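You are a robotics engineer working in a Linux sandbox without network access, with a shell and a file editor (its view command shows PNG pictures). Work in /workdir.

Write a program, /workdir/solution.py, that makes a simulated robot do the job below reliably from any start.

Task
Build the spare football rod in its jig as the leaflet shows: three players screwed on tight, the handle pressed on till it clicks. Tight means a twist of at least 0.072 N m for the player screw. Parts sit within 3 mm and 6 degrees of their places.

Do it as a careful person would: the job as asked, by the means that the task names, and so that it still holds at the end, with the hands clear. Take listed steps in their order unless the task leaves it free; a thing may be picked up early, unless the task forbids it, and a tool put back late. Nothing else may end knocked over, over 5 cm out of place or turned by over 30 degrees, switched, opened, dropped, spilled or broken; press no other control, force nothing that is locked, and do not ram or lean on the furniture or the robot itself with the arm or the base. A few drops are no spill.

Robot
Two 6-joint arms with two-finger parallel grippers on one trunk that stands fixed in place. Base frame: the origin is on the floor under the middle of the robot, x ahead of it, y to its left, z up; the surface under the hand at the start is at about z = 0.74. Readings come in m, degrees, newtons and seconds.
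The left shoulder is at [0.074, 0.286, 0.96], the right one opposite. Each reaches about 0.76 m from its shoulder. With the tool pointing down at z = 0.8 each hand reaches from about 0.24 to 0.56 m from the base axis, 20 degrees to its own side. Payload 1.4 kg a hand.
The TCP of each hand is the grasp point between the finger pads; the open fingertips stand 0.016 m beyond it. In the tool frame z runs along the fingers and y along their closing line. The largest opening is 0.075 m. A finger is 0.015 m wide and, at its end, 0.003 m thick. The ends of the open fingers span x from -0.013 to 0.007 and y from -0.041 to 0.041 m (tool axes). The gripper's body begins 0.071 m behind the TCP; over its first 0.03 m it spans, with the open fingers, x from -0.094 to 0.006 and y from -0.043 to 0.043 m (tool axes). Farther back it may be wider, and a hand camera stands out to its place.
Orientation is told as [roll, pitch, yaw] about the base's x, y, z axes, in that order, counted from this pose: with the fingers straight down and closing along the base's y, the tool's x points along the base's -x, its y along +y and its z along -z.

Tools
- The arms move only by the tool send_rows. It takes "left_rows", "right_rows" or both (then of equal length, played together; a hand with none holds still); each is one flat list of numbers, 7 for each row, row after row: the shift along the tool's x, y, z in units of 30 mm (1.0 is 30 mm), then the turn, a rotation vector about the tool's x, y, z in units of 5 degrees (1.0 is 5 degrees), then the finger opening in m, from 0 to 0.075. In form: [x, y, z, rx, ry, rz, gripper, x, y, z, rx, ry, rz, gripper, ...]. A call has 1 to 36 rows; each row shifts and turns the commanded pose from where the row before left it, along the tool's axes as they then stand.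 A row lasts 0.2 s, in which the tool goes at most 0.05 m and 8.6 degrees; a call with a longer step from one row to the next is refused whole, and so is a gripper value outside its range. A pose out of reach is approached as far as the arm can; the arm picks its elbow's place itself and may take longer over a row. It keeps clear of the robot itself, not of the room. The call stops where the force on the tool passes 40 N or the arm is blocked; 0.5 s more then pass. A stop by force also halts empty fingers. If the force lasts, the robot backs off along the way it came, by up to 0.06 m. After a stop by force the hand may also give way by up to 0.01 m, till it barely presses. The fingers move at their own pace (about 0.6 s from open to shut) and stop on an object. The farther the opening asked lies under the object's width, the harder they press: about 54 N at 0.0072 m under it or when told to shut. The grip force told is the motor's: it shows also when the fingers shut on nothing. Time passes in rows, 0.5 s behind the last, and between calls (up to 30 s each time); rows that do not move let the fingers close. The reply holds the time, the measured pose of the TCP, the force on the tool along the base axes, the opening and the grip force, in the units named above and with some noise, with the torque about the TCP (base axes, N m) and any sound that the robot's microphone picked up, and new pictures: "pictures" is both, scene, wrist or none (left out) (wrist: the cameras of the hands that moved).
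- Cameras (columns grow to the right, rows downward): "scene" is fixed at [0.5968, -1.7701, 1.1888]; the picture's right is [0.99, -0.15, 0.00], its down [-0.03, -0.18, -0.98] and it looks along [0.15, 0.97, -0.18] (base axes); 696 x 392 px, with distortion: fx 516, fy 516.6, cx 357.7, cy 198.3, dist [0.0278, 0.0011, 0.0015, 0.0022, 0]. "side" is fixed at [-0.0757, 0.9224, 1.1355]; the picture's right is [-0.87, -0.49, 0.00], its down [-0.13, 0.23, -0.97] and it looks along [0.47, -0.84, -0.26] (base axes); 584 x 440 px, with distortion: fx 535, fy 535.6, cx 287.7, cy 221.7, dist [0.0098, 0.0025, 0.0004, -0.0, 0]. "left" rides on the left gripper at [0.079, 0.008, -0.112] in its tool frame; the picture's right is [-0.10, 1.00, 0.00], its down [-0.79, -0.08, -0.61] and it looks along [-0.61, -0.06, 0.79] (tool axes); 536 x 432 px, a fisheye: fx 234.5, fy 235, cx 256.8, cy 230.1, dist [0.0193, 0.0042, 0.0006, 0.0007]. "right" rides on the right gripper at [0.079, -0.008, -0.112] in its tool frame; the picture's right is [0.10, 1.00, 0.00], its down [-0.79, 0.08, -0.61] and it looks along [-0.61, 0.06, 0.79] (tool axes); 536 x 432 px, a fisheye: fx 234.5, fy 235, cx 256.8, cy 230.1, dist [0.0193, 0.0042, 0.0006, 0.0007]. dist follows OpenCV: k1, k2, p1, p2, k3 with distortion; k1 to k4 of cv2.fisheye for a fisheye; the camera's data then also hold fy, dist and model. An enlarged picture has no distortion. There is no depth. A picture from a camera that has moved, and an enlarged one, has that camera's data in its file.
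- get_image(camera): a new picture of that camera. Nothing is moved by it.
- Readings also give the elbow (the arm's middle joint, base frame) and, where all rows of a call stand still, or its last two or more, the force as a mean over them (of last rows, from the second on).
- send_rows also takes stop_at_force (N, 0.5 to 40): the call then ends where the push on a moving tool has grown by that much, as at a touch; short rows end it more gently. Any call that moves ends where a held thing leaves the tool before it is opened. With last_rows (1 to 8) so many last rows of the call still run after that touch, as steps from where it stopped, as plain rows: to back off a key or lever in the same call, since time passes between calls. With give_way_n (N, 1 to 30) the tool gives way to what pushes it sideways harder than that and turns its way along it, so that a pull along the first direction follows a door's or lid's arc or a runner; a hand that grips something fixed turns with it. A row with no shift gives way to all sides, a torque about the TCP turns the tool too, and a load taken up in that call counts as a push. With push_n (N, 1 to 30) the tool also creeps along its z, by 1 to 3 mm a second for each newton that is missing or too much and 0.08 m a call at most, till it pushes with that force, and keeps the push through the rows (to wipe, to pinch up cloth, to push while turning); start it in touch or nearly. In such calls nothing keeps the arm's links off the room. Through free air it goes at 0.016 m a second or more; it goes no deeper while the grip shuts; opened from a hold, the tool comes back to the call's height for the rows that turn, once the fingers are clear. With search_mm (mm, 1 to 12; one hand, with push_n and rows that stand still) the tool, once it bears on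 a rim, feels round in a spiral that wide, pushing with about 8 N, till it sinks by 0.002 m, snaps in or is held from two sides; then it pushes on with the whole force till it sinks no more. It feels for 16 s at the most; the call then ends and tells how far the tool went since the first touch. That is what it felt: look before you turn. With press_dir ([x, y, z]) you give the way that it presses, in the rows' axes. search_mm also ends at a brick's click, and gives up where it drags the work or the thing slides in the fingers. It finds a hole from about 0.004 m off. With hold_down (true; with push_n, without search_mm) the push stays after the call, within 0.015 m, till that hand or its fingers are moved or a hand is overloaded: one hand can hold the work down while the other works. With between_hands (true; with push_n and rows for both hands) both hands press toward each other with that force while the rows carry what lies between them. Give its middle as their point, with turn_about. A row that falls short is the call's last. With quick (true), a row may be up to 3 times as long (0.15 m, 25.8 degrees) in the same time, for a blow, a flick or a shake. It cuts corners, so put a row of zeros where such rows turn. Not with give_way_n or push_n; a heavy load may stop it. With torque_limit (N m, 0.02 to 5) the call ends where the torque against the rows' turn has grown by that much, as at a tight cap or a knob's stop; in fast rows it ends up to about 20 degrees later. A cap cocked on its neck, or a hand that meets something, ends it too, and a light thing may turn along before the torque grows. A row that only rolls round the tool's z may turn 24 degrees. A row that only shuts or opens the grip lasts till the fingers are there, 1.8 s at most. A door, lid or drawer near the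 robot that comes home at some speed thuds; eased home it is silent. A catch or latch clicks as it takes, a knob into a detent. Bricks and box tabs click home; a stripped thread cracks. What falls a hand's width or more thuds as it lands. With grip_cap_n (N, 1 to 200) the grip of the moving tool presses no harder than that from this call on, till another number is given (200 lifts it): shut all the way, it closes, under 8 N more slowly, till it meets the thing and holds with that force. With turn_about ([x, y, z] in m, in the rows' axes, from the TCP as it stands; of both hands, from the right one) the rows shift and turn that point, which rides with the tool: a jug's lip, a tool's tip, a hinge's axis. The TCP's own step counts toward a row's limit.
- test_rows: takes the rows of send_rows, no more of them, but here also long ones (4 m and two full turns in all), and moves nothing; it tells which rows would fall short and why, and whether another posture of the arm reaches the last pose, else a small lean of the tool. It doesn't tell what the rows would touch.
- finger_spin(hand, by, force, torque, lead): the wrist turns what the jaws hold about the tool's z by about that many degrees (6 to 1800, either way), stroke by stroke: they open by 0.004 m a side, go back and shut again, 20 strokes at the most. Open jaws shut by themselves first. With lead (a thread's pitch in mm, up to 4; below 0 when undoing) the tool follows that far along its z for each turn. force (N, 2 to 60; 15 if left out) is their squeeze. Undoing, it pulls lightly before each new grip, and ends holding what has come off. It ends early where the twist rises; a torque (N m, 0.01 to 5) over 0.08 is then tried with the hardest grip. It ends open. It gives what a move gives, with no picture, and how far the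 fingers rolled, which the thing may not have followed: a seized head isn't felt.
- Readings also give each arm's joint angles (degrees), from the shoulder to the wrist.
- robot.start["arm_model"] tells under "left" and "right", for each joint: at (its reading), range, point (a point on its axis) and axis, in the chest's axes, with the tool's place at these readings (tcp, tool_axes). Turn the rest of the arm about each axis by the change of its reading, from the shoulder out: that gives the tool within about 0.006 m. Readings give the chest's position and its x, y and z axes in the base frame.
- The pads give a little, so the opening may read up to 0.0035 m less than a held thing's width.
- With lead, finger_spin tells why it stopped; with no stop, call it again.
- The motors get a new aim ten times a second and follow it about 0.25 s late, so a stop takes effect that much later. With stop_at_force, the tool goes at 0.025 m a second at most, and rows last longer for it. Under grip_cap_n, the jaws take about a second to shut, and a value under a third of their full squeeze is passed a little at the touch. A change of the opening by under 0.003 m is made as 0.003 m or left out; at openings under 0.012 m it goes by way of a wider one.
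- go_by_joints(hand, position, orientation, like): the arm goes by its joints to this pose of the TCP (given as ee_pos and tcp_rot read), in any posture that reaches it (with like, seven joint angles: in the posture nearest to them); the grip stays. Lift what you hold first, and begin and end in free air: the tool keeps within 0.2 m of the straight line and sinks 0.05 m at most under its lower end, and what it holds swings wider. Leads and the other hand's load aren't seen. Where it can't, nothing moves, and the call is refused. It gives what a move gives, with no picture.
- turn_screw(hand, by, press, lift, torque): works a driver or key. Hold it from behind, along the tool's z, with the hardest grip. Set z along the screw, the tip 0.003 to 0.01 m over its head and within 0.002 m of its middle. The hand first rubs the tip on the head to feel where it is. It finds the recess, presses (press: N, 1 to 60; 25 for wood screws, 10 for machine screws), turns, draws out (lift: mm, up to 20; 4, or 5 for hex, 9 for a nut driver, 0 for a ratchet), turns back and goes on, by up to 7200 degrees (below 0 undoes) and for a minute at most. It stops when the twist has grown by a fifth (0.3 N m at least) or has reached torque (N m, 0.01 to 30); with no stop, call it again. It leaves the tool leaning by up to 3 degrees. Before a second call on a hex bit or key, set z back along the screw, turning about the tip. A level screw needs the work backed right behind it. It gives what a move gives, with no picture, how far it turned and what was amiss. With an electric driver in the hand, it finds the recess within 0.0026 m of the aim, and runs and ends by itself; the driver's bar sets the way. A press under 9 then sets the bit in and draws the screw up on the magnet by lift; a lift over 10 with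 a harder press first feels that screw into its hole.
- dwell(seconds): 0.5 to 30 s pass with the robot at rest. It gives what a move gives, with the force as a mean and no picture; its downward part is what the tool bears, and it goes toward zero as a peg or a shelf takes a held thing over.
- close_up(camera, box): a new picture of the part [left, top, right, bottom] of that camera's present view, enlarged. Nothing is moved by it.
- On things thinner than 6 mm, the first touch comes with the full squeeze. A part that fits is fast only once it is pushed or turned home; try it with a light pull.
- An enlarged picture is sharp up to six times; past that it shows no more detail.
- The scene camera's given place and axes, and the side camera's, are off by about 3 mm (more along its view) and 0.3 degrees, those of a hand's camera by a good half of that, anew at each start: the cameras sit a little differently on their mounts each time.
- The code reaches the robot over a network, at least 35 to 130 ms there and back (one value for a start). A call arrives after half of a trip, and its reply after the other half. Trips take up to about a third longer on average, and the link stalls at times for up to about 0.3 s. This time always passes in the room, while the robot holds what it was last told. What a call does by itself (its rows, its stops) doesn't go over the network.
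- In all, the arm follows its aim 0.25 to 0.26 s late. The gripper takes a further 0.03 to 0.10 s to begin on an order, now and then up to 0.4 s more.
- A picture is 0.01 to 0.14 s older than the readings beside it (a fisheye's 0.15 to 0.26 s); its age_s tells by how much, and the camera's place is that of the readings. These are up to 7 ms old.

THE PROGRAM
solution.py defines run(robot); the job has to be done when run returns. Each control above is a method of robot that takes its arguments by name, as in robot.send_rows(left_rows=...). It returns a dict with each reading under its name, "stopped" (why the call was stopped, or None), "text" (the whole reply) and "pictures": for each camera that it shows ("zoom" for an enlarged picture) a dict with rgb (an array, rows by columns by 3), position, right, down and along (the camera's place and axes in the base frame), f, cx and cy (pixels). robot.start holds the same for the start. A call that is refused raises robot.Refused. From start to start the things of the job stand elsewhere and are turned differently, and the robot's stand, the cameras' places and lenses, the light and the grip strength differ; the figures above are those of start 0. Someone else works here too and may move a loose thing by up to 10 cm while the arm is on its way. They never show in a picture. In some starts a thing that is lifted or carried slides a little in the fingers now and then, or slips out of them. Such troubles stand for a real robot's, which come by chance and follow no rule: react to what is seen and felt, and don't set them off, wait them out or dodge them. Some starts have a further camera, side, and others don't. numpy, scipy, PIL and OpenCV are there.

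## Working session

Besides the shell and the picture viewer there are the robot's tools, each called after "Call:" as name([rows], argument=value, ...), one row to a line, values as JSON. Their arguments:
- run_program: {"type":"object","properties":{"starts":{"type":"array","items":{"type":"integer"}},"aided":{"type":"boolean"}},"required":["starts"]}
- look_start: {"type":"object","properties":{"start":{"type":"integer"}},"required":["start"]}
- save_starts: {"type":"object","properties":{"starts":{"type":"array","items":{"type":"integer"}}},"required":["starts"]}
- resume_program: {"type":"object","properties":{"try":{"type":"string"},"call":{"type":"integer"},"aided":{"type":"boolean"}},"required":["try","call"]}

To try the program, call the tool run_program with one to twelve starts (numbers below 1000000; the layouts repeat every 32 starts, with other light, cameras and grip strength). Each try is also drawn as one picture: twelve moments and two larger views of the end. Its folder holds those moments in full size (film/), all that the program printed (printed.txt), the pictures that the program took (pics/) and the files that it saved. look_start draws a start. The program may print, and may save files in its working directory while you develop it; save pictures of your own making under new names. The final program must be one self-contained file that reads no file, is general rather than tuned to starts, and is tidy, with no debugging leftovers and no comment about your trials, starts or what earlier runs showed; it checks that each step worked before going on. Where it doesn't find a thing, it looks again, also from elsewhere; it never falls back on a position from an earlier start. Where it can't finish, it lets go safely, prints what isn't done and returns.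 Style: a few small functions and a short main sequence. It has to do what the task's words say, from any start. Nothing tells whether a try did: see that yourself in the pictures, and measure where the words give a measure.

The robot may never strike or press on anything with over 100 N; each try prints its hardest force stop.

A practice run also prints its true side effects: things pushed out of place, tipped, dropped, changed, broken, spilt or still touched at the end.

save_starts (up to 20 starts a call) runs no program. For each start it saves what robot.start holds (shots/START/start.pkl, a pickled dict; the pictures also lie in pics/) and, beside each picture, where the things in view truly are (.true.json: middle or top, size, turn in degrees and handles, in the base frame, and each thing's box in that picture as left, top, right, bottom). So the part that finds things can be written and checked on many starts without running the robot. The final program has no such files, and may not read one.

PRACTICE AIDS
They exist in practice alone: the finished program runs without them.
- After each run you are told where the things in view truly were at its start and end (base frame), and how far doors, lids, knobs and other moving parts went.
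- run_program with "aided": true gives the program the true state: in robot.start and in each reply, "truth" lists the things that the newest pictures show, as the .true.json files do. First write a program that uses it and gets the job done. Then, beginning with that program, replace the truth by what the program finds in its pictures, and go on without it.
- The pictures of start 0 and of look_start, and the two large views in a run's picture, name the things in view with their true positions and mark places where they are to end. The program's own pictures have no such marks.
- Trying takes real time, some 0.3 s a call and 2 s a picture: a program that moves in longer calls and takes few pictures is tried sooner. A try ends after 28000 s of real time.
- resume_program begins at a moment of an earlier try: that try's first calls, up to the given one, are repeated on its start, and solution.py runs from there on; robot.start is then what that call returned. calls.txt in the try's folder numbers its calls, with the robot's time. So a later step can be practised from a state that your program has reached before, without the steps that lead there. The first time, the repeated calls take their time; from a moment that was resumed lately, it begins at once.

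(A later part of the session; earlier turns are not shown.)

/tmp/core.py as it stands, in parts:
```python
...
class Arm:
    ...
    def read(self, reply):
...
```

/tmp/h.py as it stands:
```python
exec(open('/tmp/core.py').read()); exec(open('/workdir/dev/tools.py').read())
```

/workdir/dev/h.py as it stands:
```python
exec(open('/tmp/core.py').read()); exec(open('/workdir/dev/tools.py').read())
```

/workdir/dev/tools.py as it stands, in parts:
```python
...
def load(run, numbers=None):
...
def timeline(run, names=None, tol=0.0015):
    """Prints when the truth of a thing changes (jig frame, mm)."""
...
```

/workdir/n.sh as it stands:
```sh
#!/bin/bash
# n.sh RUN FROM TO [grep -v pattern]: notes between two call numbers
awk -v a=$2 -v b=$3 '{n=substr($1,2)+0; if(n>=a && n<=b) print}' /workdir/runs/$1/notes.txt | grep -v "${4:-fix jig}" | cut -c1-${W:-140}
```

Call:
run_program(starts=[0,1,3,4], aided=true)

```text
start 0: the program ran to its end; ended at 2149 s after 1138 calls; force stops 0; side effects: none; picture: runs/036_start0/film.png
truly, at the start (base frame, m): drilled steel rod middle [0.651, 0.099, 0.762], turned 90.0 degrees; player back half middle [0.334, 0.304, 0.749], turned -5.0 degrees; player front half middle [0.36, -0.09, 0.747], turned -23.0 degrees; player back half middle [0.346, 0.144, 0.749], turned 101.0 degrees; player front half middle [0.631, -0.278, 0.747], turned 2.0 degrees; player back half middle [0.348, 0.067, 0.749], turned -78.0 degrees; player front half middle [0.373, -0.443, 0.747], turned 83.0 degrees; player screw middle [0.344, -0.223, 0.743], turned -136.0 degrees; player screw middle [0.288, -0.232, 0.743], turned -94.0 degrees; player screw middle [0.339, -0.278, 0.743], turned 148.0 degrees; rod handle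 middle [0.548, -0.288, 0.756], turned -107.0 degrees; screw block middle [0.435, -0.29, 0.75], turned -90.0 degrees; electric cross screwdriver middle [0.55, -0.441, 0.899], turned 0.0 degrees; electric cross screwdriver shaft middle [0.55, -0.44, 0.795], turned to -0.0 degrees (shut 0.0, open 360.0); tool block middle [0.55, -0.44, 0.775], turned 0.0 degrees
truly, at the end (base frame, m): drilled steel rod middle [0.495, 0.01, 0.784], turned 66.0 degrees; player back half middle [0.475, 0.23, 0.779], turned -90.0 degrees; player front half middle [0.476, 0.23, 0.791], turned -90.0 degrees; player back half middle [0.475, 0.04, 0.779], turned -90.0 degrees; player front half middle [0.475, 0.04, 0.791], turned -90.0 degrees; player back half middle [0.475, -0.15, 0.779], turned -90.0 degrees; player front half middle [0.475, -0.15, 0.791], turned -90.0 degrees; player screw middle [0.495, 0.23, 0.786], turned -13.0 degrees; player screw middle [0.495, 0.04, 0.786], turned -140.0 degrees; player screw middle [0.495, -0.15, 0.786], turned -22.0 degrees; rod handle middle [0.494, -0.295, 0.784], turned 2.0 degrees; electric cross screwdriver middle [0.55, -0.441, 0.899], turned 0.0 degrees; cross screwdriver middle [0.481, 0.425, 0.755], turned 21.0 degrees; way bar (green end pushed in: it drives in; red: o middle [0.55, -0.446, 0.848], slid to 0.005 (shut -0.005, open 0.005); screw block middle [0.435, -0.29, 0.75], turned -90.0 degrees; electric cross screwdriver shaft middle [0.55, -0.44, 0.795], turned to -0.0 degrees (shut 0.0, open 360.0)
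truly, parts that move: electric cross screwdriver shaft turns from 0 (shut) to 360 (open) degrees: -0 at the start, -0 to -0 on the way, -0 at the end; way bar (green end pushed in: it drives in; red: o slides from -5 (shut) to 5 (open) mm: 5 at the start, 5 to 5 on the way, 5 at the end
setting the middle screw: the fingers did not shut on it
The rod is built.

start 1: the program ran to its end; ended at 2187 s after 1158 calls; force stops 0; side effects: none; picture: runs/036_start1/film.png
truly, at the start (base frame, m): drilled steel rod middle [0.632, 0.296, 0.762], turned 95.0 degrees; player back half middle [0.354, 0.423, 0.749], turned 157.0 degrees; player front half middle [0.304, -0.02, 0.747], turned 162.0 degrees; player back half middle [0.333, 0.276, 0.749], turned -153.0 degrees; player front half middle [0.382, -0.03, 0.747], turned 179.0 degrees; player back half middle [0.355, 0.115, 0.749], turned -135.0 degrees; player front half middle [0.355, -0.252, 0.747], turned -176.0 degrees; player screw middle [0.316, -0.123, 0.743], turned -150.0 degrees; rod handle middle [0.528, -0.181, 0.756], turned -71.0 degrees; screw block middle [0.435, -0.14, 0.75], turned -90.0 degrees; electric cross screwdriver middle [0.55, -0.291, 0.899], turned 0.0 degrees; way bar (green end pushed in: it drives in; red: o middle [0.55, -0.296, 0.848], slid to 0.005 (shut -0.005, open 0.005); electric cross screwdriver shaft middle [0.55, -0.29, 0.795], turned to -0.0 degrees (shut 0.0, open 360.0); rod rest middle [0.632, 0.296, 0.751], turned -85.0 degrees; tool block middle [0.55, -0.29, 0.775], turned 0.0 degrees
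truly, at the end (base frame, m): drilled steel rod middle [0.495, 0.16, 0.784], turned 0.0 degrees; player back half middle [0.475, 0.19, 0.779], turned -90.0 degrees; player front half middle [0.475, 0.38, 0.791], turned -90.0 degrees; player back half middle [0.475, 0.38, 0.779], turned -90.0 degrees; player front half middle [0.475, 0.189, 0.791], turned -90.0 degrees; player back half middle [0.475, 0.0, 0.779], turned -90.0 degrees; player front half middle [0.474, 0.0, 0.791], turned -89.0 degrees; player screw middle [0.495, 0.38, 0.786], turned -80.0 degrees; rod handle middle [0.494, -0.145, 0.784], turned 0.0 degrees; cross screwdriver middle [0.48, 0.545, 0.755], turned 0.0 degrees; electric cross screwdriver middle [0.55, -0.291, 0.899], turned 0.0 degrees; way bar (green end pushed in: it drives in; red: o middle [0.55, -0.296, 0.848], slid to 0.005 (shut -0.005, open 0.005); electric cross screwdriver shaft middle [0.55, -0.29, 0.795], turned to -0.0 degrees (shut 0.0, open 360.0)
truly, parts that move: way bar (green end pushed in: it drives in; red: o slides from -5 (shut) to 5 (open) mm: 5 at the start, 5 to 5 on the way, 5 at the end; electric cross screwdriver shaft turns from 0 (shut) to 360 (open) degrees: -0 at the start, -0 to -0 on the way, -0 at the end
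setting the right screw: it is not where it was
The rod is built.

start 3: the program ran to its end; ended at 2263 s after 1208 calls; force stops 0; side effects: none; picture: runs/036_start3/film.png
truly, at the start (base frame, m): drilled steel rod middle [0.58, 0.068, 0.762], turned 92.0 degrees; player back half middle [0.253, 0.509, 0.749], turned -171.0 degrees; player front half middle [0.298, -0.001, 0.747], turned 83.0 degrees; player back half middle [0.292, 0.311, 0.749], turned -18.0 degrees; player front half middle [0.293, -0.204, 0.747], turned 65.0 degrees; player back half middle [0.332, 0.117, 0.749], turned -177.0 degrees; player front half middle [0.355, -0.404, 0.747], turned -106.0 degrees; player screw middle [0.285, -0.12, 0.743], turned 143.0 degrees; player screw middle [0.257, -0.32, 0.743], turned 117.0 degrees; player screw middle [0.337, -0.304, 0.743], turned 166.0 degrees; rod handle middle [0.516, -0.234, 0.756], turned -95.0 degrees; screw block middle [0.385, -0.24, 0.75], turned -90.0 degrees; electric cross screwdriver middle [0.5, -0.391, 0.899], turned 0.0 degrees; way bar (green end pushed in: it drives in; red: o middle [0.5, -0.396, 0.848], slid to 0.005 (shut -0.005, open 0.005); electric cross screwdriver shaft middle [0.5, -0.39, 0.795], turned to -0.0 degrees (shut 0.0, open 360.0); tool block middle [0.5, -0.39, 0.775], turned 0.0 degrees
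truly, at the end (base frame, m): drilled steel rod middle [0.444, 0.06, 0.784], turned 55.0 degrees; player back half middle [0.425, 0.09, 0.779], turned -90.0 degrees; player front half middle [0.425, 0.28, 0.791], turned -90.0 degrees; player back half middle [0.425, 0.28, 0.779], turned -90.0 degrees; player front half middle [0.425, 0.09, 0.791], turned -90.0 degrees; player back half middle [0.425, -0.1, 0.779], turned -90.0 degrees; player front half middle [0.424, -0.1, 0.791], turned -90.0 degrees; player screw middle [0.445, 0.28, 0.786], turned -50.0 degrees; player screw middle [0.445, 0.09, 0.786], turned -22.0 degrees; player screw middle [0.445, -0.1, 0.786], turned -17.0 degrees; rod handle middle [0.444, -0.245, 0.784], turned 176.0 degrees; cross screwdriver middle [0.408, 0.484, 0.755], turned -17.0 degrees; electric cross screwdriver middle [0.5, -0.391, 0.899], turned 0.0 degrees; way bar (green end pushed in: it drives in; red: o middle [0.5, -0.396, 0.848], slid to 0.005 (shut -0.005, open 0.005); electric cross screwdriver shaft middle [0.5, -0.39, 0.795], turned to -0.0 degrees (shut 0.0, open 360.0); tool block middle [0.5, -0.39, 0.775], turned 0.0 degrees
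truly, parts that move: way bar (green end pushed in: it drives in; red: o slides from -5 (shut) to 5 (open) mm: 5 at the start, 5 to 5 on the way, 5 at the end; electric cross screwdriver shaft turns from 0 (shut) to 360 (open) degrees: -0 at the start, -0 to -0 on the way, -0 at the end
the left back half: it is not where it was
the right back half: the arm cannot go that way
setting the middle screw: the hand does not get down to it
setting the middle screw: it is not where it was
The rod is built.

start 4: the program ran to its end; ended at 1175 s after 740 calls; force stops 0; side effects: none; picture: runs/036_start4/film.png
truly, at the start (base frame, m): drilled steel rod middle [0.649, 0.127, 0.762], turned 89.0 degrees; player back half middle [0.333, 0.453, 0.749], turned 18.0 degrees; player front half middle [0.361, 0.015, 0.747], turned -109.0 degrees; player back half middle [0.313, 0.296, 0.749], turned 20.0 degrees; player front half middle [0.331, -0.149, 0.747], turned -177.0 degrees; player back half middle [0.349, 0.136, 0.749], turned -110.0 degrees; player front half middle [0.428, -0.367, 0.747], turned -142.0 degrees; player screw middle [0.54, -0.326, 0.743], turned 71.0 degrees; rod handle middle [0.554, -0.236, 0.756], turned -64.0 degrees; screw block middle [0.435, -0.24, 0.75], turned -90.0 degrees; cross screwdriver middle [0.505, 0.474, 0.755], turned -11.0 degrees; electric cross screwdriver middle [0.55, -0.391, 0.899], turned 0.0 degrees; way bar (green end pushed in: it drives in; red: o middle [0.55, -0.395, 0.848], slid to 0.005 (shut -0.005, open 0.005); electric cross screwdriver shaft middle [0.55, -0.39, 0.795], turned to -0.0 degrees (shut 0.0, open 360.0); tool block middle [0.55, -0.39, 0.775], turned 0.0 degrees
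truly, at the end (base frame, m): drilled steel rod middle [0.496, 0.06, 0.784], turned 1.0 degrees; player back half middle [0.475, -0.099, 0.779], turned -90.0 degrees; player front half middle [0.476, 0.282, 0.791], turned -90.0 degrees; player back half middle [0.475, 0.091, 0.779], turned -90.0 degrees; player front half middle [0.476, -0.1, 0.791], turned -90.0 degrees; player back half middle [0.475, 0.281, 0.779], turned -90.0 degrees; player front half middle [0.476, 0.091, 0.791], turned -90.0 degrees; player screw middle [0.495, -0.099, 0.791], turned 169.0 degrees; player screw middle [0.54, -0.326, 0.743], turned 71.0 degrees; rod handle middle [0.579, -0.26, 0.756], turned -61.0 degrees; electric cross screwdriver middle [0.55, -0.391, 0.899], turned 0.0 degrees; cross screwdriver middle [0.505, 0.474, 0.755], turned -11.0 degrees; way bar (green end pushed in: it drives in; red: o middle [0.55, -0.395, 0.848], slid to 0.005 (shut -0.005, open 0.005); screw block middle [0.435, -0.24, 0.75], turned -90.0 degrees; electric cross screwdriver shaft middle [0.55, -0.39, 0.795], turned to -0.0 degrees (shut 0.0, open 360.0); tool block middle [0.55, -0.39, 0.775], turned 0.0 degrees
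truly, parts that move: way bar (green end pushed in: it drives in; red: o slides from -5 (shut) to 5 (open) mm: 5 at the start, 5 to 5 on the way, 5 at the end; electric cross screwdriver shaft turns from 0 (shut) to 360 (open) degrees: -0 at the start, -0 to -0 on the way, -0 at the end
setting the right screw: it did not go in
setting the middle screw: no grip was found for it
setting the middle screw: no grip was found for it
setting the middle screw: no grip was found for it
setting the middle screw: no grip was found for it
setting the middle screw: no grip was found for it
setting the middle screw: no grip was found for it
setting the middle screw: no grip was found for it
setting the middle screw: no grip was found for it
Not done: setting the middle screw, tightening the left screw, tightening the right screw, tightening the middle screw, the handle.
```

```bash
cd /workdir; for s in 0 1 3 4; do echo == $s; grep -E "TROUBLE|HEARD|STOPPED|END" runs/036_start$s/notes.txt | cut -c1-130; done
```

```text
== 0
[117] END [ 1.3 -0.3 -1.6  0.5 -0.6 -0.2] astray 1.1
[151] END [ 0.5 -0.2 -0.6 -0.1 -0.5 -0.2] astray 0.5
[203] END [ 0.4  0.2 -0.3  0.3 -0.1  0.2] astray 0.4
[257] END [ 0.3  0.1 -0.  -1.1  0.  -0. ]
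[314] END [-1.   0.6  0.2  1.1  0.4  0.2] astray 1.1
[360] END [-0.7  0.4  0.6 -0.1  0.5 -0.3] astray 1.0
[410] END [-0.3  0.4  0.4  0.6  0.2 -0.4] astray 0.9
[482] END gap 0.004713494472667902
[536] END gap 0.004500393526623908
[552] TROUBLE setting the middle screw the fingers did not shut on it
[637] END gap 0.0042184872545671815
[1127] HEARD snap
[1130] END [ 0.3  0.4  1.1 -0.2  0.2 -0.2]
== 1
[137] END [ 0.7 -0.6 -0.7  0.4 -0.1  0.1] astray 0.9
[161] END [ 0.3  0.3  0.5  0.2  0.2 -0.1] astray 0.8
[211] END [ 0.6  0.2 -0.6  0.1  0.  -0.2] astray 0.6
[292] END [ 0.5 -0.2  0.   4.9  0.   0. ]
[321] END [-0.9  0.2  0.6  0.1  0.6  0.8] astray 1.1
[353] END [ 0.4  0.5  0.2 -0.   0.1  0.2] astray 0.7
[399] END [ 0.2 -0.3 -0.2  0.3 -0.2 -0.3] astray 0.4
[475] END gap 0.003461997857772013
[486] TROUBLE setting the right screw it is not where it was
[556] END gap 0.00352115075481412
[628] END gap 0.004228473638812584
[1147] HEARD snap
[1150] END [-0.3 -0.1  0.8  0.1  0.2  0.1]
== 3
[102] TROUBLE the left back half it is not where it was
[136] END [ 0.7  0.4 -0.3  0.   0.1 -0.1] astray 0.8
[152] TROUBLE the right back half the arm cannot go that way
[193] END [-0.1 -0.4  0.1  0.3 -0.1  0.1] astray 0.5
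[243] END [ 0.9 -0.3 -1.4  0.5 -0.4  0.2] astray 1.0
[292] END [ 0.5 -0.1 -0.   2.2  0.  -0. ]
[350] END [-0.6  0.1  0.4  0.1  0.5 -0.2] astray 0.6
[382] END [0.2 0.7 0.  0.1 0.  0.3] astray 0.8
[439] END [-0.7 -0.4  0.6 -0.1  0.5 -0.5] astray 0.8
[516] END gap 0.004513473382162557
[568] END gap 0.004336119108090996
[583] TROUBLE setting the middle screw the hand does not get down to it
[624] TROUBLE setting the middle screw it is not where it was
[673] END gap 0.004409102010044014
[1197] HEARD snap
[1200] END [-0.   0.5  0.   0.  -0.5 -0.4]
== 4
[122] END [ 1.3  0.1 -1.4  0.4 -0.3  0.2] astray 1.1
[150] END [ 0.5  0.3  0.2  0.2 -0.1  0.1] astray 0.5
[181] END [ 0.4 -0.1  0.5 -0.1  0.6 -0.2] astray 0.8
[255] END [ 0.4 -0.2  0.   5.4  0.  -0. ]
[280] END [-1.6 -0.5  1.6 -0.4  1.6 -0.7] astray 1.6
[318] END [ 0.5 -1.1  0.7 -0.1 -0.4 -0.2] astray 1.4
[350] END [ 0.5  0.8  0.5  0.1 -0.1 -0. ] astray 1.1
[426] END gap 0.004152551447758468
[519] TROUBLE setting the right screw it did not go in
[596] END gap 0.003332596119779674
[599] TROUBLE setting the middle screw no grip was found for it
[602] TROUBLE setting the middle screw no grip was found for it
[605] TROUBLE setting the middle screw no grip was found for it
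[665] TROUBLE setting the middle screw no grip was found for it
[669] TROUBLE setting the middle screw no grip was found for it
[672] TROUBLE setting the middle screw no grip was found for it
[732] TROUBLE setting the middle screw no grip was found for it
[735] TROUBLE setting the middle screw no grip was found for it
```

```bash
cd /workdir && for s in 0 1 3; do echo == $s; grep -E "STROKE" runs/036_start$s/notes.txt | awk '{printf "%s %s t%s %s..%s g%s s%.1f w%s F%s T%.2f %s\n", $1,$3,$4,$5,$6,$8,$9*1000,$10,$11,$12,$13}' | awk '{l[NR]=$0} END {for(i=1;i<=NR;i++) if (l[i] ~ /True/ || l[i+1] ~ /True/) print i, l[i]}'; done
```

```text
== 0
13 [759] left t10 65.0..-85.0 g1.87 s1.8 w0.0077 F53.4 T0.17 False
14 [768] left t10 65.0..-85.0 g1.05 s0.7 w0.0073 F54.1 T0.16 True
15 [777] left t10 65.0..-85.0 g0.81 s0.7 w0.0074 F54.0 T0.16 True
28 [927] right t10 95.0..-55.0 g1.16 s1.2 w0.0074 F54.0 T0.14 False
29 [938] right t10 95.0..-55.0 g0.91 s0.9 w0.0073 F54.1 T0.13 True
30 [947] right t10 95.0..-55.0 g0.82 s0.8 w0.0073 F54.1 T0.13 True
43 [1051] left t25 45.0..-105.0 g0.38 s0.5 w0.0074 F54.0 T0.11 False
44 [1058] left t25 45.0..-105.0 g0.38 s0.6 w0.0073 F53.9 T0.10 True
45 [1073] left t25 45.0..-105.0 g0.53 s0.6 w0.0074 F53.5 T0.10 True
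== 1
14 [755] left t10 90.0..-60.0 g0.16 s0.1 w0.0076 F50.0 T0.15 False
15 [764] left t10 90.0..-60.0 g0.12 s0.2 w0.0072 F49.6 T0.14 True
16 [773] left t10 90.0..-60.0 g0.16 s0.2 w0.0076 F50.1 T0.14 True
30 [931] left t30 35.0..-105.0 g0.46 s0.6 w0.0072 F49.8 T0.12 False
31 [940] left t30 35.0..-105.0 g0.25 s0.3 w0.0072 F50.3 T0.11 True
32 [949] left t30 35.0..-105.0 g0.27 s0.3 w0.0072 F49.7 T0.11 True
45 [1054] left t10 65.0..-85.0 g1.14 s1.2 w0.0072 F50.3 T0.15 False
46 [1063] left t10 65.0..-85.0 g0.79 s0.8 w0.0072 F50.1 T0.14 True
47 [1076] left t10 65.0..-85.0 g0.61 s0.5 w0.0076 F50.5 T0.14 True
== 3
13 [783] left t10 75.0..-75.0 g1.73 s1.6 w0.0077 F56.1 T0.17 False
14 [792] left t10 75.0..-75.0 g1.42 s1.4 w0.0073 F56.1 T0.16 True
15 [799] left t10 75.0..-75.0 g1.38 s1.4 w0.0077 F56.5 T0.16 True
28 [945] right t10 105.0..-45.0 g0.58 s0.6 w0.0075 F55.9 T0.13 False
29 [956] right t10 105.0..-45.0 g0.28 s0.3 w0.0075 F56.5 T0.12 True
30 [967] right t10 105.0..-45.0 g0.21 s0.2 w0.0073 F56.0 T0.12 True
43 [1113] left t10 50.0..-100.0 g0.10 s0.1 w0.0077 F55.6 T0.12 False
44 [1124] left t10 50.0..-100.0 g-0.10 s-0.2 w0.0077 F56.0 T0.11 True
45 [1135] left t10 50.0..-100.0 g-0.10 s-0.2 w0.0073 F55.6 T0.11 True
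```

```bash
cd /workdir && cat > dev/t_turn.py <<'EOF'
import pickle, sys, re, numpy as np
for run in sys.argv[1:]:
    L = pickle.load(open(f'/workdir/runs/{run}/log.pkl','rb'))
    sb = [t for r in L for t in r['truth'] or [] if t['name']=='screw block']
    hist = {}
    for r in L:
        for t in r['truth'] or []:
            if t['name']=='player screw' and 0.783 < t['centre'][2] < 0.7925:
                h = hist.setdefault(round(t['centre'][1],2), [])
                if not h or abs((h[-1]-t['yaw']+180)%360-180) > 1: h.append(t['yaw'])
    for y,h in hist.items():
        d = (-np.diff(h)+60)%360-60
        print(run, y, 'total', d.sum(), d.astype(int).tolist())
EOF
python3 dev/t_turn.py 036_start0 036_start1 036_start3; cat /tmp/t3.py | head -20; grep -h STROKE runs/024*/notes.txt runs/025*/notes.txt runs/026*/notes.txt 2>/dev/null | head -40 | cut -c1-150
```

```text
036_start0 0.23 total 2008.0 [150, 150, 149, 150, 151, 150, 150, 150, 149, 150, 150, 149, 151, 57, 2]
036_start0 -0.15 total 2015.0 [151, 149, 150, 150, 149, 150, 150, 150, 150, 149, 150, 150, 149, 60, 8]
036_start0 0.04 total 2010.0 [150, 149, 150, 150, 149, 151, 150, 149, 150, 150, 150, 149, 150, 45, 18]
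036_start1 0.38 total 2014.0 [150, 150, 150, 150, 149, 150, 149, 150, 150, 151, 155, 149, 150, 56, 3, 2]
036_start1 0.0 total 2041.0 [2, 140, 139, 139, 140, 140, 139, 140, 140, 139, 139, 140, 140, 138, 141, 85]
036_start1 0.19 total 2013.0 [151, 149, 149, 150, 150, 150, 151, 150, 150, 150, 150, 149, 151, 63]
036_start3 0.28 total 2015.0 [150, 150, 149, 150, 150, 150, 299, 149, 149, 150, 149, 149, 69, 2]
036_start3 -0.1 total 2012.0 [151, 150, 150, 150, 149, 150, 149, 150, 150, 150, 149, 149, 149, 62, 4]
036_start3 0.09 total 2000.0 [150, 149, 150, 150, 150, 149, 149, 149, 149, 150, 150, 149, 149, 53, 4]
exec(open('/workdir/dev/h.py').read())
L=load('/workdir/runs/%s/log.pkl'%sys.argv[1]); last=None
for k,r in enumerate(L):
    s=[t for t in (r.get('truth') or []) if t['name']=='player screw' and t['centre'][2]>0.77]
    if k==0: print(s)
    if s:
        y=s[0]['yaw']; print(k,r['n'],s[0]['centre'],y,None if last is None else round((last-y+20)%360-20)); last=y
[532] STROKE 0 15 gap 4.06 [-0.6 -0.3 -0.7] w 0.0082 0.0082 16.1 F [1.0, 0.0, -0.7] T [-0.04, 0.06, -0.02] [0.01, 0.03, 0.04] lag [ 0.2   0.79 -0.94  
[540] STROKE 1 15 gap 3.63 [0.3 0.4 0.6] w 0.0078 0.0078 41.8 F [-6.4, -3.8, 0.4] T [0.0, 0.04, -0.03] [0.04, -0.01, 0.05] lag [ 0.17  0.24  0.3  -0.3
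[548] STROKE 2 15 gap 3.45 [ 0.1 -0.3  0.5] w 0.0082 0.0082 13.6 F [-6.8, -3.3, -0.3] T [-0.04, 0.03, -0.04] [0.05, -0.01, 0.09] lag [ 0.22  0.37  0.0
[555] STROKE 3 15 gap 2.21 [-0. -1.  0.] w 0.0082 0.0082 11.1 F [4.7, 0.9, 0.7] T [0.0, -0.07, -0.02] [0.02, 0.04, 0.07] lag [ 0.19  0.76 -0.42  0.31 
[562] STROKE 4 15 gap 2.59 [0.7 0.8 0.3] w 0.0085 0.0085 10.9 F [-6.8, -3.5, -0.1] T [0.03, -0.1, -0.06] [0.03, 0.0, 0.08] lag [ 0.2   0.79 -0.77  0.5
[568] STROKE 5 15 gap 2.60 [0.3 0.2 0.5] w 0.0082 0.0082 9.0 F [-8.9, -4.1, 0.2] T [0.0, 0.01, -0.04] [0.04, 0.0, 0.06] lag [ 0.21  0.93 -0.72  0.44 -
[579] STROKE 6 15 gap 2.40 [-1.4 -2.6 -3.8] w 0.0082 0.0082 9.4 F [-4.6, -2.2, 1.6] T [0.04, -0.01, -0.01] [-0.02, 0.01, 0.05] lag [ 0.24  0.62 -0.32 
[585] STROKE 7 15 gap 1.80 [1.2 0.3 0.1] w 0.0078 0.0078 40.8 F [-6.0, -1.4, -0.4] T [0.07, -0.05, 0.01] [0.08, 0.0, 0.07] lag [ 0.19  0.61 -0.45  0.3
[593] STROKE 8 15 gap 1.35 [-0.3  0.5  0.4] w 0.0082 0.0082 14.0 F [4.7, 1.7, 0.7] T [-0.01, 0.06, -0.01] [0.03, 0.0, 0.04] lag [ 0.25  0.39  0.31 -0.
[600] STROKE 9 15 gap 0.70 [ 0.7  0.5 -0.2] w 0.0082 0.0082 10.7 F [-0.8, -0.4, -0.5] T [0.03, -0.03, 0.04] [0.04, -0.09, 0.09] lag [ 0.2   0.74 -0.34
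[611] STROKE 10 15 gap 0.30 [ 0.2  1.  -0.1] w 0.0082 0.0082 10.2 F [-6.7, -3.2, -0.7] T [0.0, -0.04, -0.03] [0.04, -0.03, 0.06] lag [ 0.23  0.51 -0.0
[618] STROKE 11 15 gap 0.46 [0.1 0.2 0.3] w 0.0078 0.0078 40.7 F [-5.9, -3.9, 0.6] T [-0.05, 0.01, 0.0] [0.04, -0.03, 0.06] lag [ 0.21  0.45  0.09 -0.
[624] STROKE 12 15 gap 0.31 [-0.  -0.3 -0. ] w 0.0082 0.0082 14.3 F [0.5, -0.6, 0.6] T [-0.01, -0.01, -0.05] [0.05, 0.04, 0.05] lag [ 0.21  0.97 -0.82
[630] STROKE 13 15 gap 0.12 [-0.6 -0.3 -0.2] w 0.0082 0.0078 10.4 F [1.6, -0.8, 0.5] T [0.0, 0.01, -0.02] [0.04, -0.03, 0.06] lag [ 0.23  0.99 -0.82  
[639] STROKE 14 15 gap 0.19 [-0.3 -0.8 -0.4] w 0.0078 0.0082 9.6 F [-8.0, -4.7, 0.3] T [-0.01, 0.03, -0.07] [0.06, -0.05, 0.07] lag [ 0.16  0.78 -0.37
[648] STROKE 15 15 gap 0.16 [-0.3  0.3 -0. ] w 0.0082 0.0078 11.1 F [-6.8, -3.5, -1.2] T [-0.03, 0.08, -0.04] [0.08, -0.01, 0.08] lag [ 0.15  0.67 -0.
[654] STROKE 16 15 gap 0.18 [ 0.3  0.9 -0.5] w 0.0078 0.0078 12.8 F [-5.7, -3.3, 0.8] T [-0.01, -0.01, -0.05] [0.04, -0.01, 0.09] lag [ 0.22  0.79 -0.
[664] STROKE 17 15 gap 0.09 [-0.2  0.2  0.9] w 0.0078 0.0078 12.7 F [0.9, -0.1, 0.2] T [-0.01, 0.01, -0.02] [0.02, 0.01, 0.07] lag [ 0.24  0.79 -0.64 
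[672] STROKE 18 15 gap 0.12 [0.1 0.  0.5] w 0.0075 0.0075 43.3 F [-5.2, -3.0, 0.2] T [-0.01, -0.02, 0.01] [0.06, -0.05, 0.1] lag [ 0.17  0.68 -0.38  0
[679] STROKE 19 15 gap 0.14 [-0.1 -0.1 -0.5] w 0.0075 0.0075 42.1 F [0.9, 0.2, -0.7] T [0.03, -0.07, -0.01] [0.05, -0.03, 0.17] lag [ 0.12  0.59  0.09
[685] STROKE 20 25 gap 0.10 [ 0.5  0.3 -0.7] w 0.0075 0.0075 47.3 F [-6.7, -3.5, -0.3] T [0.0, 0.05, -0.04] [0.08, -0.02, 0.09] lag [ 0.1   0.45  0.18
[695] STROKE 21 25 gap 0.09 [-0.8  0.4 -0.4] w 0.0078 0.0075 33.3 F [-0.4, -0.6, -0.4] T [-0.05, 0.07, -0.02] [0.03, -0.01, 0.17] lag [ 0.27  1.19 -1.
[701] STROKE 22 35 gap -0.01 [ 0.6 -0.  -0. ] w 0.0075 0.0075 31.7 F [-5.5, -2.8, 0.0] T [0.04, -0.09, 0.01] [0.02, -0.04, 0.1] lag [ 0.16  1.1  -1.25
[707] STROKE 23 35 gap 0.07 [ 0.4  0.5 -0.5] w 0.0075 0.0075 31.7 F [-4.8, -3.3, 0.6] T [0.01, -0.03, 0.0] [0.01, 0.01, 0.11] lag [ 0.17  0.99 -0.96  
[713] STROKE 24 54 gap 0.06 [ 0.1  0.3 -0.5] w 0.0071 0.0075 59.0 F [-5.4, -2.6, 0.1] T [-0.07, 0.11, 0.02] [0.01, -0.01, 0.15] lag [ 0.24  1.   -0.81
[721] STROKE 25 54 gap 0.12 [-0.3 -0.9 -0.4] w 0.0075 0.0075 58.8 F [3.6, 0.5, 1.5] T [0.0, 0.01, 0.02] [0.1, 0.0, 0.13] lag [ 0.11  0.71 -0.24 -0.03 
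[730] STROKE 0.02 0.02 None w 0.0204 0.1 F [-8.5, -4.6, -0.6] T [0.02, 0.05, 0.01] [0.05, -0.04, 0.03] lag [ 0.23  0.59 -0.31  0.12 -0.36  0.5 ] [ 1.3
[742] STROKE 0.04 0.02 None w 0.0204 0.1 F [-5.3, -3.1, -0.3] T [-0.05, 0.08, 0.01] [0.04, -0.02, 0.05] lag [ 0.15  0.87 -0.61  0.47 -0.23  0.42] [ 0.
[755] STROKE 0.04 0 the arm was stopped: stopped in row 3 (right hand): the torque grew by the amount asked; the commanded pose is now the measured on
[762] STROKE 0.06 0 the arm was stopped: stopped in row 7 (right hand): the torque grew by the amount asked; the commanded pose is now the measured on
[769] STROKE 0.08 0 the arm was stopped: stopped in row 8 (right hand): the torque grew by the amount asked; the commanded pose is now the measured on
[776] STROKE 0.1 0 the arm was stopped: stopped in row 10 (right hand): the torque grew by the amount asked; the commanded pose is now the measured on
[787] STROKE 0.12 0 the arm was stopped: stopped in row 10 (right hand): the torque grew by the amount asked; the commanded pose is now the measured o
[798] STROKE 0.15 0 the arm was stopped: stopped in row 14 (right hand): the torque grew by the amount asked; the commanded pose is now the measured o
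```

```bash
cd /workdir && sed -i "s/y,None if last/y,None if last/" /tmp/t3.py && python3 - <<'EOF'
import pickle, numpy as np, glob
for run in sorted(glob.glob('/workdir/runs/02[345]*')):
    try: L = pickle.load(open(run+'/log.pkl','rb'))
    except Exception as e: print(run, e); continue
    h=[]
    for r in L:
        s=[t for t in (r.get('truth') or []) if t['name']=='player screw' and 0.783<t['centre'][2]<0.7925]
        if s: h.append((r['n'], s[0]['yaw']))
    if h:
        d=(-np.diff([y for _,y in h])+60)%360-60
        print(run[-11:], h[0], [(n,int(c)) for (n,_),c in zip(h[1:], np.cumsum(d))])
EOF
```

```text
023_start10 (519, 156.0) [(523, 0)]
024_start10 (527, 156.0) [(535, 149), (543, 298), (551, 448), (558, 595), (565, 744), (571, 893), (582, 1040), (588, 1189), (596, 1336), (603, 1484), (614, 1632), (621, 1781), (627, 1929), (633, 1962), (642, 1963), (651, 1964), (657, 1965), (667, 1966), (675, 2010), (682, 2013), (688, 2018), (698, 2020), (704, 2022), (710, 2023), (716, 2033)]
025_start10 (725, -81.0) [(733, 0), (745, 0), (758, 0), (765, 0), (772, 0), (779, 1), (790, 2), (823, 4), (846, 10), (869, 10), (888, 15)]
```

```bash
cd /workdir && echo S0; W=150 ./n.sh 036_start0 537 575 "fix jig\|block"; echo S1;  W=150 ./n.sh 036_start1 476 500 "fix jig\|block"; echo S3; W=150 ./n.sh 036_start3 94 104 "fix jig\|block\|\]    "; W=150 ./n.sh 036_start3 137 160 "fix jig\|block"; W=150 ./n.sh 036_start3 569 635 "fix jig\|block"
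```

```text
S0
[539] v115 near screw 0.81 (-192.6 -265.9 -39.2 | 0.0 4.3 -164.0) moved [ 0.3 -0.6  0.   0.   0.   0. ]
[539] PLAN 7.3 right screw (-192.6 -265.9 -39.2 | 0.0 4.3 -164.0) grip (0.4 0.0 12.2 | 0.0 32.4 180.0) 0.021 to (0.0 0.0 45.0 | 0.0 58.0 -165.0) True
[543] v116 near screw 0.86 (-192.6 -265.9 -39.2 | 0.0 4.3 -164.0) moved [0. 0. 0. 0. 0. 0.]
[545] v117 near screw 0.89 (-192.1 -266.9 -39.2 | 0.0 4.3 -164.0) moved [-0.2  1.1 -0.   0.   0.   0. ]
[551] grip off [ 5.2 -0.5 -2.7 -0.1  1.1 -0.1] q [ 17.  50. 100.  58.  -1.  -1.]
[552] width 0.0
[552] TROUBLE setting the middle screw the fingers did not shut on it
[555] STEP 112 setting the middle screw clock 765.6 864.8
[558] v118 near screw 0.78 (-194.8 -258.4 -39.2 | -0.0 4.3 -156.0) moved [ 0.7 -8.9 -5.  -0.6  0.   8. ]
[558] PLAN 10.4 right screw (-194.8 -258.4 -39.2 | -0.0 4.3 -156.0) grip (14.6 0.0 12.3 | -4.3 0.0 90.0) 0.047 to (-153.0 -117.5 -39.2 | 0.0 4.4 30.0)
[562] v119 near screw 0.87 (-193.8 -257.9 -39.2 | -0.0 4.3 -156.0) moved [-1.1 -0.1 -0.1  0.   0.   0. ]
[564] v120 near screw 0.87 (-194.3 -257.5 -39.2 | 0.0 4.4 -152.0) moved [ 0.2 -0.6  0.  -0.3  0.   4. ]
[567] grip off [ 0.3 -0.1 -1.1  0.4 -0.1 -0. ] q [ 10.  19. 142.  18.  -2.  69.]
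[568] width 0.03
S1
[482] v112 near screw 0.69 (109.6 -278.0 -39.2 | 0.0 4.3 -116.0) moved [1.4 1.8 0.1 0.  0.  0. ]
[482] PLAN 14.5 right screw (109.6 -278.0 -39.2 | 0.0 4.3 -116.0) grip (5.3 -0.0 12.2 | 0.0 -30.7 180.0) 0.025 to (-122.5 -247.0 -39.2 | 0.0 4.3 -60.0
[486] v113 near screw 0.53 (110.1 -273.6 -39.2 | -0.0 4.3 -112.0) moved [-4.2 -1.5 -0.3 -0.3  0.   4. ]
[486] TROUBLE setting the right screw it is not where it was
[489] STEP 111 setting the right screw clock 730.0 747.7
[492] v114 near screw 0.57 (85.6 -225.3 -39.2 | -0.0 4.4 100.0) moved [  29.5    0.6    2.2   13.7   -0.  -179.5]
[492] PLAN 19.3 right screw (85.6 -225.3 -39.2 | -0.0 4.4 100.0) grip (14.5 3.0 13.2 | 5.0 -29.9 -92.5) 0.047 to (-147.5 -183.0 -39.2 | 0.0 4.3 60.0) 
S3
[98] v31 refine back 0.86 (-145.9 240.3 -30.8 | 0.3 -0.1 71.7) moved [ 0.4 -0.5 -0.8  0.3 -0.1 -0.3]
[98] PLAN 0.0 left back (-145.9 240.3 -30.8 | 0.3 -0.1 71.7) grip (-18.4 0.0 10.5 | 0.0 -5.0 0.0) 0.046 to (0.0 190.0 0.0 | 0.0 0.0 0.0) True
[102] v32 refine back 0.07 (-145.1 239.2 -30.4 | 0.1 1.0 69.9) moved [-0.8 -1.1  0.4 -0.2  1.1 -1.8]
[102] v32 near back 0.13 (-156.3 250.7 -30.0 | 0.0 0.0 63.7) moved [ 6.6 13.1  0.7 -0.3  0.1 -8. ]
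[102] TROUBLE the left back half it is not where it was
[139] v42 refine back 0.74 (-111.9 7.1 -29.6 | -0.2 -1.2 -86.5) moved [ 1.9  0.1  0.4 -0.2 -1.2  1.5]
[139] PLAN 12.0 left back (-111.9 7.1 -29.6 | -0.2 -1.2 -86.5) grip (22.0 -4.1 11.0 | 0.0 -15.0 90.0) 0.044 to (-140.0 -20.0 -30.0 | 0.0 0.0 -90.0) Fa
[143] v43 refine back 0.78 (-110.6 7.0 -28.0 | 0.2 -0.6 -86.8) moved [ 0.2  1.2  1.6  0.4  0.6 -0.3]
[145] v44 refine back 0.76 (-110.7 7.4 -28.3 | 0.2 -0.7 -86.2) moved [-0.5 -0.1 -0.3 -0.  -0.1  0.6]
[146] grip off [ 0.8  0.9 -0.1  0.1  0.1  0.4] q [-40.  30. 118.  18.   9. -41.]
[147] width 0.0261
[152] TROUBLE the right back half the arm cannot go that way
[571] v121 near screw 0.82 (-173.6 -406.4 -39.2 | 0.0 4.3 -172.0) moved [-0.3 -2.5 -0.   0.   0.   0. ]
[571] PLAN 6.5 right screw (-173.6 -406.4 -39.2 | 0.0 4.3 -172.0) grip (-0.8 0.0 11.9 | 0.0 36.4 180.0) 0.021 to (0.0 0.0 45.0 | 0.0 58.0 -135.0) True
[575] v122 near screw 0.93 (-173.6 -408.4 -39.2 | 0.0 4.3 -172.0) moved [0.3 2.  0.  0.  0.  0. ]
[577] v123 near screw 0.94 (-172.6 -407.4 -39.2 | 0.0 4.3 -172.0) moved [-1.1 -0.9 -0.1  0.   0.   0. ]
[583] grip off [ 4.6  0.7 -7.7  0.   0.4 -0. ] q [ -0.  47. 107.  58.  -4.  -4.]
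[583] TROUBLE setting the middle screw the hand does not get down to it
[586] STEP 112 setting the middle screw clock 812.6 914.2
[589] v124 near screw 0.85 (-173.6 -406.9 -39.2 | 0.0 4.3 -172.0) moved [ 0.9 -0.6  0.1  0.   0.   0. ]
[589] PLAN 12.8 right screw (-173.6 -406.9 -39.2 | 0.0 4.3 -172.0) grip (14.6 0.0 12.3 | -4.3 0.0 90.0) 0.047 to (-147.5 -93.0 -39.2 | 0.0 4.3 60.0) F
[593] v125 near screw 0.94 (-172.0 -408.5 -39.2 | 0.0 4.3 -176.0) moved [-1.4  1.8 -0.1  0.3  0.  -4. ]
[595] v126 near screw 0.90 (-173.1 -407.9 -39.2 | 0.0 4.3 -172.0) moved [ 1.1 -0.6  0.1 -0.3 -0.   4. ]
[602] grip off [-0.1 -1.2 -0.7  0.2  0.3 -0.2] q [-19.  15. 150.  15.   1.  66.]
[603] width 0.03
[617] v127 near screw 0.75 (-152.5 -97.0 -39.2 | 0.0 4.3 60.0) moved [-5.9  2.3 -0.5  0.   0.   0. ]
[617] PLAN 8.9 left screw (-152.5 -97.0 -39.2 | 0.0 4.3 60.0) grip (14.6 0.0 12.3 | 4.3 0.0 -90.0) 0.047 to (-147.5 -93.0 -39.2 | 0.0 4.3 60.0) False
[624] v128 near screw 0.51 (-147.6 -99.3 -39.2 | 0.0 4.4 72.0) moved [ 0.5 -5.4  0.  -0.9  0.  12. ]
[624] TROUBLE setting the middle screw it is not where it was
[627] STEP 212 setting the middle screw clock 983.0 969.5
[630] v129 near screw 0.80 (-150.5 -97.5 -39.2 | 0.0 4.3 60.0) moved [ 0.6 -2.   0.   0.   0.   0. ]
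[630] PLAN 6.0 left screw (-150.5 -97.5 -39.2 | 0.0 4.3 60.0) grip (0.4 0.0 12.2 | 0.0 32.4 180.0) 0.021 to (0.0 0.0 45.0 | 0.0 58.0 120.0) True
[634] v130 near screw 0.92 (-150.5 -99.0 -39.2 | 0.0 4.3 60.0) moved [-1.3 -0.8 -0.1  0.   0.   0. ]
```

```bash
cd /workdir && W=150 ./n.sh 036_start4 181 215 "fix jig\|block" | head -20; W=130 ./n.sh 036_start4 427 530 "fix jig\|block\|refine screw" | head -100; python3 - <<'EOF'
exec(open('/workdir/dev/h.py').read())
timeline('036_start4', ['handle'])
EOF
```

```text
[181] v54 refine back 0.73 (0.4 -0.1 0.5 | -0.1 0.6 -0.2) moved [ 0.4 -0.1  0.5 -0.1  0.6 -0.2]
[181] END [ 0.4 -0.1  0.5 -0.1  0.6 -0.2] astray 0.8
[181] STEP 5 making way for the rod clock 302.7 184.9
[186] v55 refine handle 0.97 (60.0 -326.1 -28.2 | 0.1 0.0 116.0) moved [ 0.3 -1.3  0.3  0.1  0.  -1. ]
[189] v56 refine handle 0.98 (58.6 -325.3 -27.6 | -0.1 -0.5 116.1) moved [ 1.4  0.9  0.6 -0.2 -0.5  0.1]
[192] v57 refine handle 0.98 (58.8 -327.6 -28.2 | 0.4 -0.4 115.9) moved [-2.1  0.8 -0.7  0.5  0.1 -0.2]
[195] v58 refine handle 0.95 (58.5 -325.0 -28.1 | -0.3 -0.6 116.2) moved [ 2.5 -0.9  0.2 -0.7 -0.1  0.3]
[195] bore 0.9105852890014647
[195] PLAN 5.3 right handle (58.5 -325.0 -28.1 | -0.3 -0.6 116.2) grip (23.5 -0.0 8.1 | 0.0 -20.0 180.0) 0.047 to (85.0 -350.0 -28.5 | 0.0 0.0 120.0) 
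[199] v59 refine handle 0.96 (57.7 -325.5 -28.8 | 0.2 -0.2 116.4) moved [-0.1  0.9 -0.7  0.6  0.3  0.1]
[201] v60 refine handle 0.90 (58.2 -326.3 -29.1 | 0.3 -0.2 116.3) moved [-0.9 -0.  -0.3  0.1  0.  -0. ]
[202] grip off [ 0.4  0.6 -0.8  0.2 -0.  -0.1] q [ 13.  57.  68.  48. -21.  76.]
[203] width 0.0308
[212] STEP 6 the rod clock 309.6 349.4
[215] v61 refine rrod 0.73 (157.1 67.2 -21.8 | -0.0 -0.0 89.1) moved [-0.3 -6.6  0.2 -0.  -0.  -0.4]
[215] PLAN 3.1 left rrod (157.1 67.2 -21.8 | -0.0 -0.0 89.1) grip (-36.0 5.4 7.8 | 35.0 0.0 180.0) 0.024 to (0.0 -6.0 0.0 | 0.0 0.0 90.0) True
[431] v104 near screw 0.88 (126.9 -330.2 -39.2 | 0.0 4.3 -80.0) moved [4.3 1.3 0.3 0.  0.  0. ]
[431] PLAN 17.7 right screw (126.9 -330.2 -39.2 | 0.0 4.3 -80.0) grip (14.5 -1.8 13.4 | -4.8 -24.9 92.0) 0.047 to (-122.5 -247.0 -
[438] grip off [ 1.4 -0.6  0.8 -0.4 -0.2  0.3] q [ 5. 64. 59. 29.  1. -4.]
[439] width 0.0298
[451] v107 near screw 0.88 (-125.0 -248.5 -39.2 | 0.0 4.3 -60.0) moved [ 0.  -2.9  0.   0.   0.   0. ]
[451] PLAN 0.0 right screw (-125.0 -248.5 -39.2 | 0.0 4.3 -60.0) grip (-1.7 0.0 11.7 | 0.0 39.3 180.0) 0.021 to (0.0 -190.0 45.0 |
[455] v108 near screw 0.91 (-125.0 -245.0 -39.2 | 0.0 4.3 -60.0) moved [-3.   1.8 -0.2  0.   0.   0. ]
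[458] v109 near screw 0.94 (-125.0 -245.0 -39.2 | 0.0 4.3 -60.0) moved [0. 0. 0. 0. 0. 0.]
[459] grip off [ 0.9 -0.2 -1.4 -0.1 -0.2  0.1] q [ 49.  47. 108.  36. -35. -68.]
[460] width 0.0078
[469] swing [ 7.  -0.6  1.7] [3. 0. 0.] 35.09842313361782 [5.7, 1.8, -1.5]
[470] swing [ 6.1 -0.1  1.9] [7.  0.  1.2] 33.22453332721436 [6.8, 1.5, -1.6]
[471] swing [ 4.6 -0.1  3.5] [11.   0.   2.5] 30.52413340863521 [8.2, 3.7, -1.9]
[472] swing [2.5 0.1 3.9] [15.  0.  5.] 26.108672959056616 [6.7, 1.8, -1.8]
[473] swing [0.3 0.5 3.8] [19.   0.   7.7] 21.677088599002992 [5.3, 0.4, -1.8]
[477] swung 21.677088599002996 (-5.2 0.0 9.6 | -180.0 -68.3 -0.0)
[480] hold 28.8 (-5.1 -0.3 9.6 | -179.0 -61.2 -1.2)
[480] v111 refine front 0.84 (-0.0 -191.0 0.4 | 0.1 0.6 -0.2) moved [-0.  -1.   0.4  0.1  0.6 -0.2]
[480] tip [-2.2 -0.2 18.8]
[481] peck 0 [-1.8  1.5  3.3  0.1  0.3  0.4] miss [-1.1  0.9  0.2]
[482] hold 28.8 (-5.2 -0.4 9.3 | -179.8 -61.2 -0.2)
[482] v112 refine front 0.89 (0.7 -191.1 0.0 | -0.0 0.0 -0.2) moved [ 0.7 -1.1  0.  -0.   0.  -0.2]
[482] tip [-2.7  3.1  3.6]
[483] peck 1 [ 1.5  1.1  2.8 -0.1 -0.4 -0.2] miss [-0.4  1.3  3.6]
[484] hold 28.8 (-5.1 -0.2 9.2 | -179.0 -61.2 -1.1)
[484] v113 refine front 0.85 (0.7 -190.9 -0.2 | -0.0 0.2 -0.1) moved [ 0.7 -0.9 -0.2 -0.   0.2 -0.1]
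[484] tip [1.6 0.6 3.5]
[486] peck 2 [ 2.5 -1.2  3.4  0.3 -0.3 -0.5] miss [0.3 0.9 5.4]
[487] hold 29.4 (-5.1 -0.1 9.0 | -178.9 -60.5 -1.2)
[487] v114 refine front 0.85 (1.1 -190.3 -0.1 | 0.0 0.1 0.2) moved [ 1.1 -0.3 -0.1  0.   0.1  0.2]
[487] tip [ 2.  -2.8  3.7]
[489] peck 3 [ 0.6  1.4  3.5  0.4 -0.1  0.1] miss [0.6 1.4 6.6]
[490] hold 29.5 (-5.0 -0.4 9.0 | -179.0 -60.5 -1.2)
[490] v115 refine front 0.87 (1.2 -189.5 -0.2 | 0.2 0.2 0.3) moved [ 1.2  0.5 -0.2  0.2  0.2  0.3]
[490] tip [0.1 1.2 3.6]
[492] peck 4 [ 2.1  1.6  3.8  0.6 -0.7  0.1] miss [1.3 1.8 7.6]
[493] hold 30.7 (-5.0 -0.5 8.8 | -179.3 -59.3 -0.8)
[493] v116 refine front 0.87 (1.3 -188.9 -0.1 | 0.2 0.2 0.5) moved [ 1.3  1.1 -0.1  0.2  0.2  0.5]
[493] tip [1.1 1.2 3.7]
[495] peck 5 [ 1.   0.3  3.7  0.7 -0.2  0. ] miss [1.5 1.8 8.2]
[496] hold 32.8 (-5.0 -0.3 8.6 | -178.3 -57.2 -1.9)
[496] v117 refine front 0.86 (1.2 -188.3 0.1 | 0.2 0.2 0.8) moved [1.2 1.7 0.1 0.2 0.2 0.8]
[496] tip [ 0.  -0.   3.7]
[498] peck 6 [-0.2 -0.9  3.6  0.9  0.1 -0.1] miss [1.2 1.5 8.6]
[499] hold 33.6 (-4.8 -0.2 8.7 | -178.4 -56.4 -1.9)
[499] v118 refine front 0.88 (1.6 -188.1 -0.2 | 0.1 -0.1 0.6) moved [ 1.6  1.9 -0.2  0.1 -0.1  0.6]
[499] tip [-1.3 -1.3  3.7]
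[501] peck 7 [-0.1  0.1  3.7  0.3 -0.4 -0. ] miss [1.3 1.6 9. ]
[502] hold 34.2 (-4.7 -0.0 8.8 | -178.3 -55.7 -2.0)
[502] v119 refine front 0.90 (1.4 -187.4 -0.1 | 0.0 -0.0 1.3) moved [ 1.4  2.6 -0.1  0.  -0.   1.3]
[502] tip [-0.3 -0.5  3.6]
[504] peck 8 [ 1.1  0.4  3.1  0.6 -0.3 -0.1] miss [1.7 1.7 9. ]
[505] hold 36.3 (-4.6 -0.1 8.8 | -178.2 -53.7 -2.1)
[505] v120 refine front 0.93 (1.4 -187.2 -0.3 | 0.0 0.0 1.5) moved [ 1.4  2.8 -0.3  0.   0.   1.5]
[505] tip [-0.4  0.4  3.4]
[507] peck 9 [ 1.6  0.5  3.5  0.7 -0.8 -0.1] miss [2.3 2.1 9.1]
[508] hold 37.1 (-4.5 -0.2 8.8 | -178.1 -52.9 -2.2)
[508] v121 refine front 0.92 (0.9 -186.9 -0.0 | 0.1 -0.0 1.6) moved [ 0.9  3.1 -0.   0.1 -0.   1.6]
[508] tip [ 1.8 -0.7  3.2]
[510] peck 10 [ 0.6 -1.1  3.1  0.9 -0.6  0.1] miss [2.5 2.1 9.1]
[511] hold 37.1 (-4.4 -0.3 8.8 | -178.5 -52.9 -1.7)
[511] v122 refine front 0.90 (1.2 -187.0 -0.1 | 0.1 -0.2 1.7) moved [ 1.2  3.  -0.1  0.1 -0.2  1.7]
[511] tip [ 0.4 -0.4  3.2]
[513] peck 11 [-0.2  1.3  3.4  0.3 -0.8  0.1] miss [2.8 2.1 9.2]
[514] hold 37.1 (-4.4 -0.3 8.8 | -178.2 -52.8 -2.1)
[514] v123 refine front 0.92 (0.8 -186.8 0.1 | 0.1 -0.1 1.8) moved [ 0.8  3.2  0.1  0.1 -0.1  1.8]
[514] tip [0.3 1.1 3.1]
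[516] peck 12 [-0.7  0.4  2.7 -0.2 -1.  -0. ] miss [2.5 2.2 9.1]
[517] hold 37.4 (-4.4 -0.4 8.9 | -178.2 -52.6 -2.0)
[517] v124 refine front 0.92 (1.1 -186.8 -0.1 | 0.2 -0.1 1.8) moved [ 1.1  3.2 -0.1  0.2 -0.1  1.8]
[517] tip [-1.   0.2  3. ]
[519] peck 13 [ 1.1  1.8  3.   0.2 -1.3  0. ] miss [2.9 2.4 9. ]
[519] TROUBLE setting the right screw it did not go in
[528] STEP 111 setting the right screw clock 686.1 820.6
v0 [1] rod handle [  59. -326.  -28.] -64.0 {'tilt': 90, 'foot_top_z': [0.74, 0.771]}
v61 [215] rod handle [  84. -350.  -28.] -61.0 {'tilt': 90, 'foot_top_z': [0.74, 0.771]}
```

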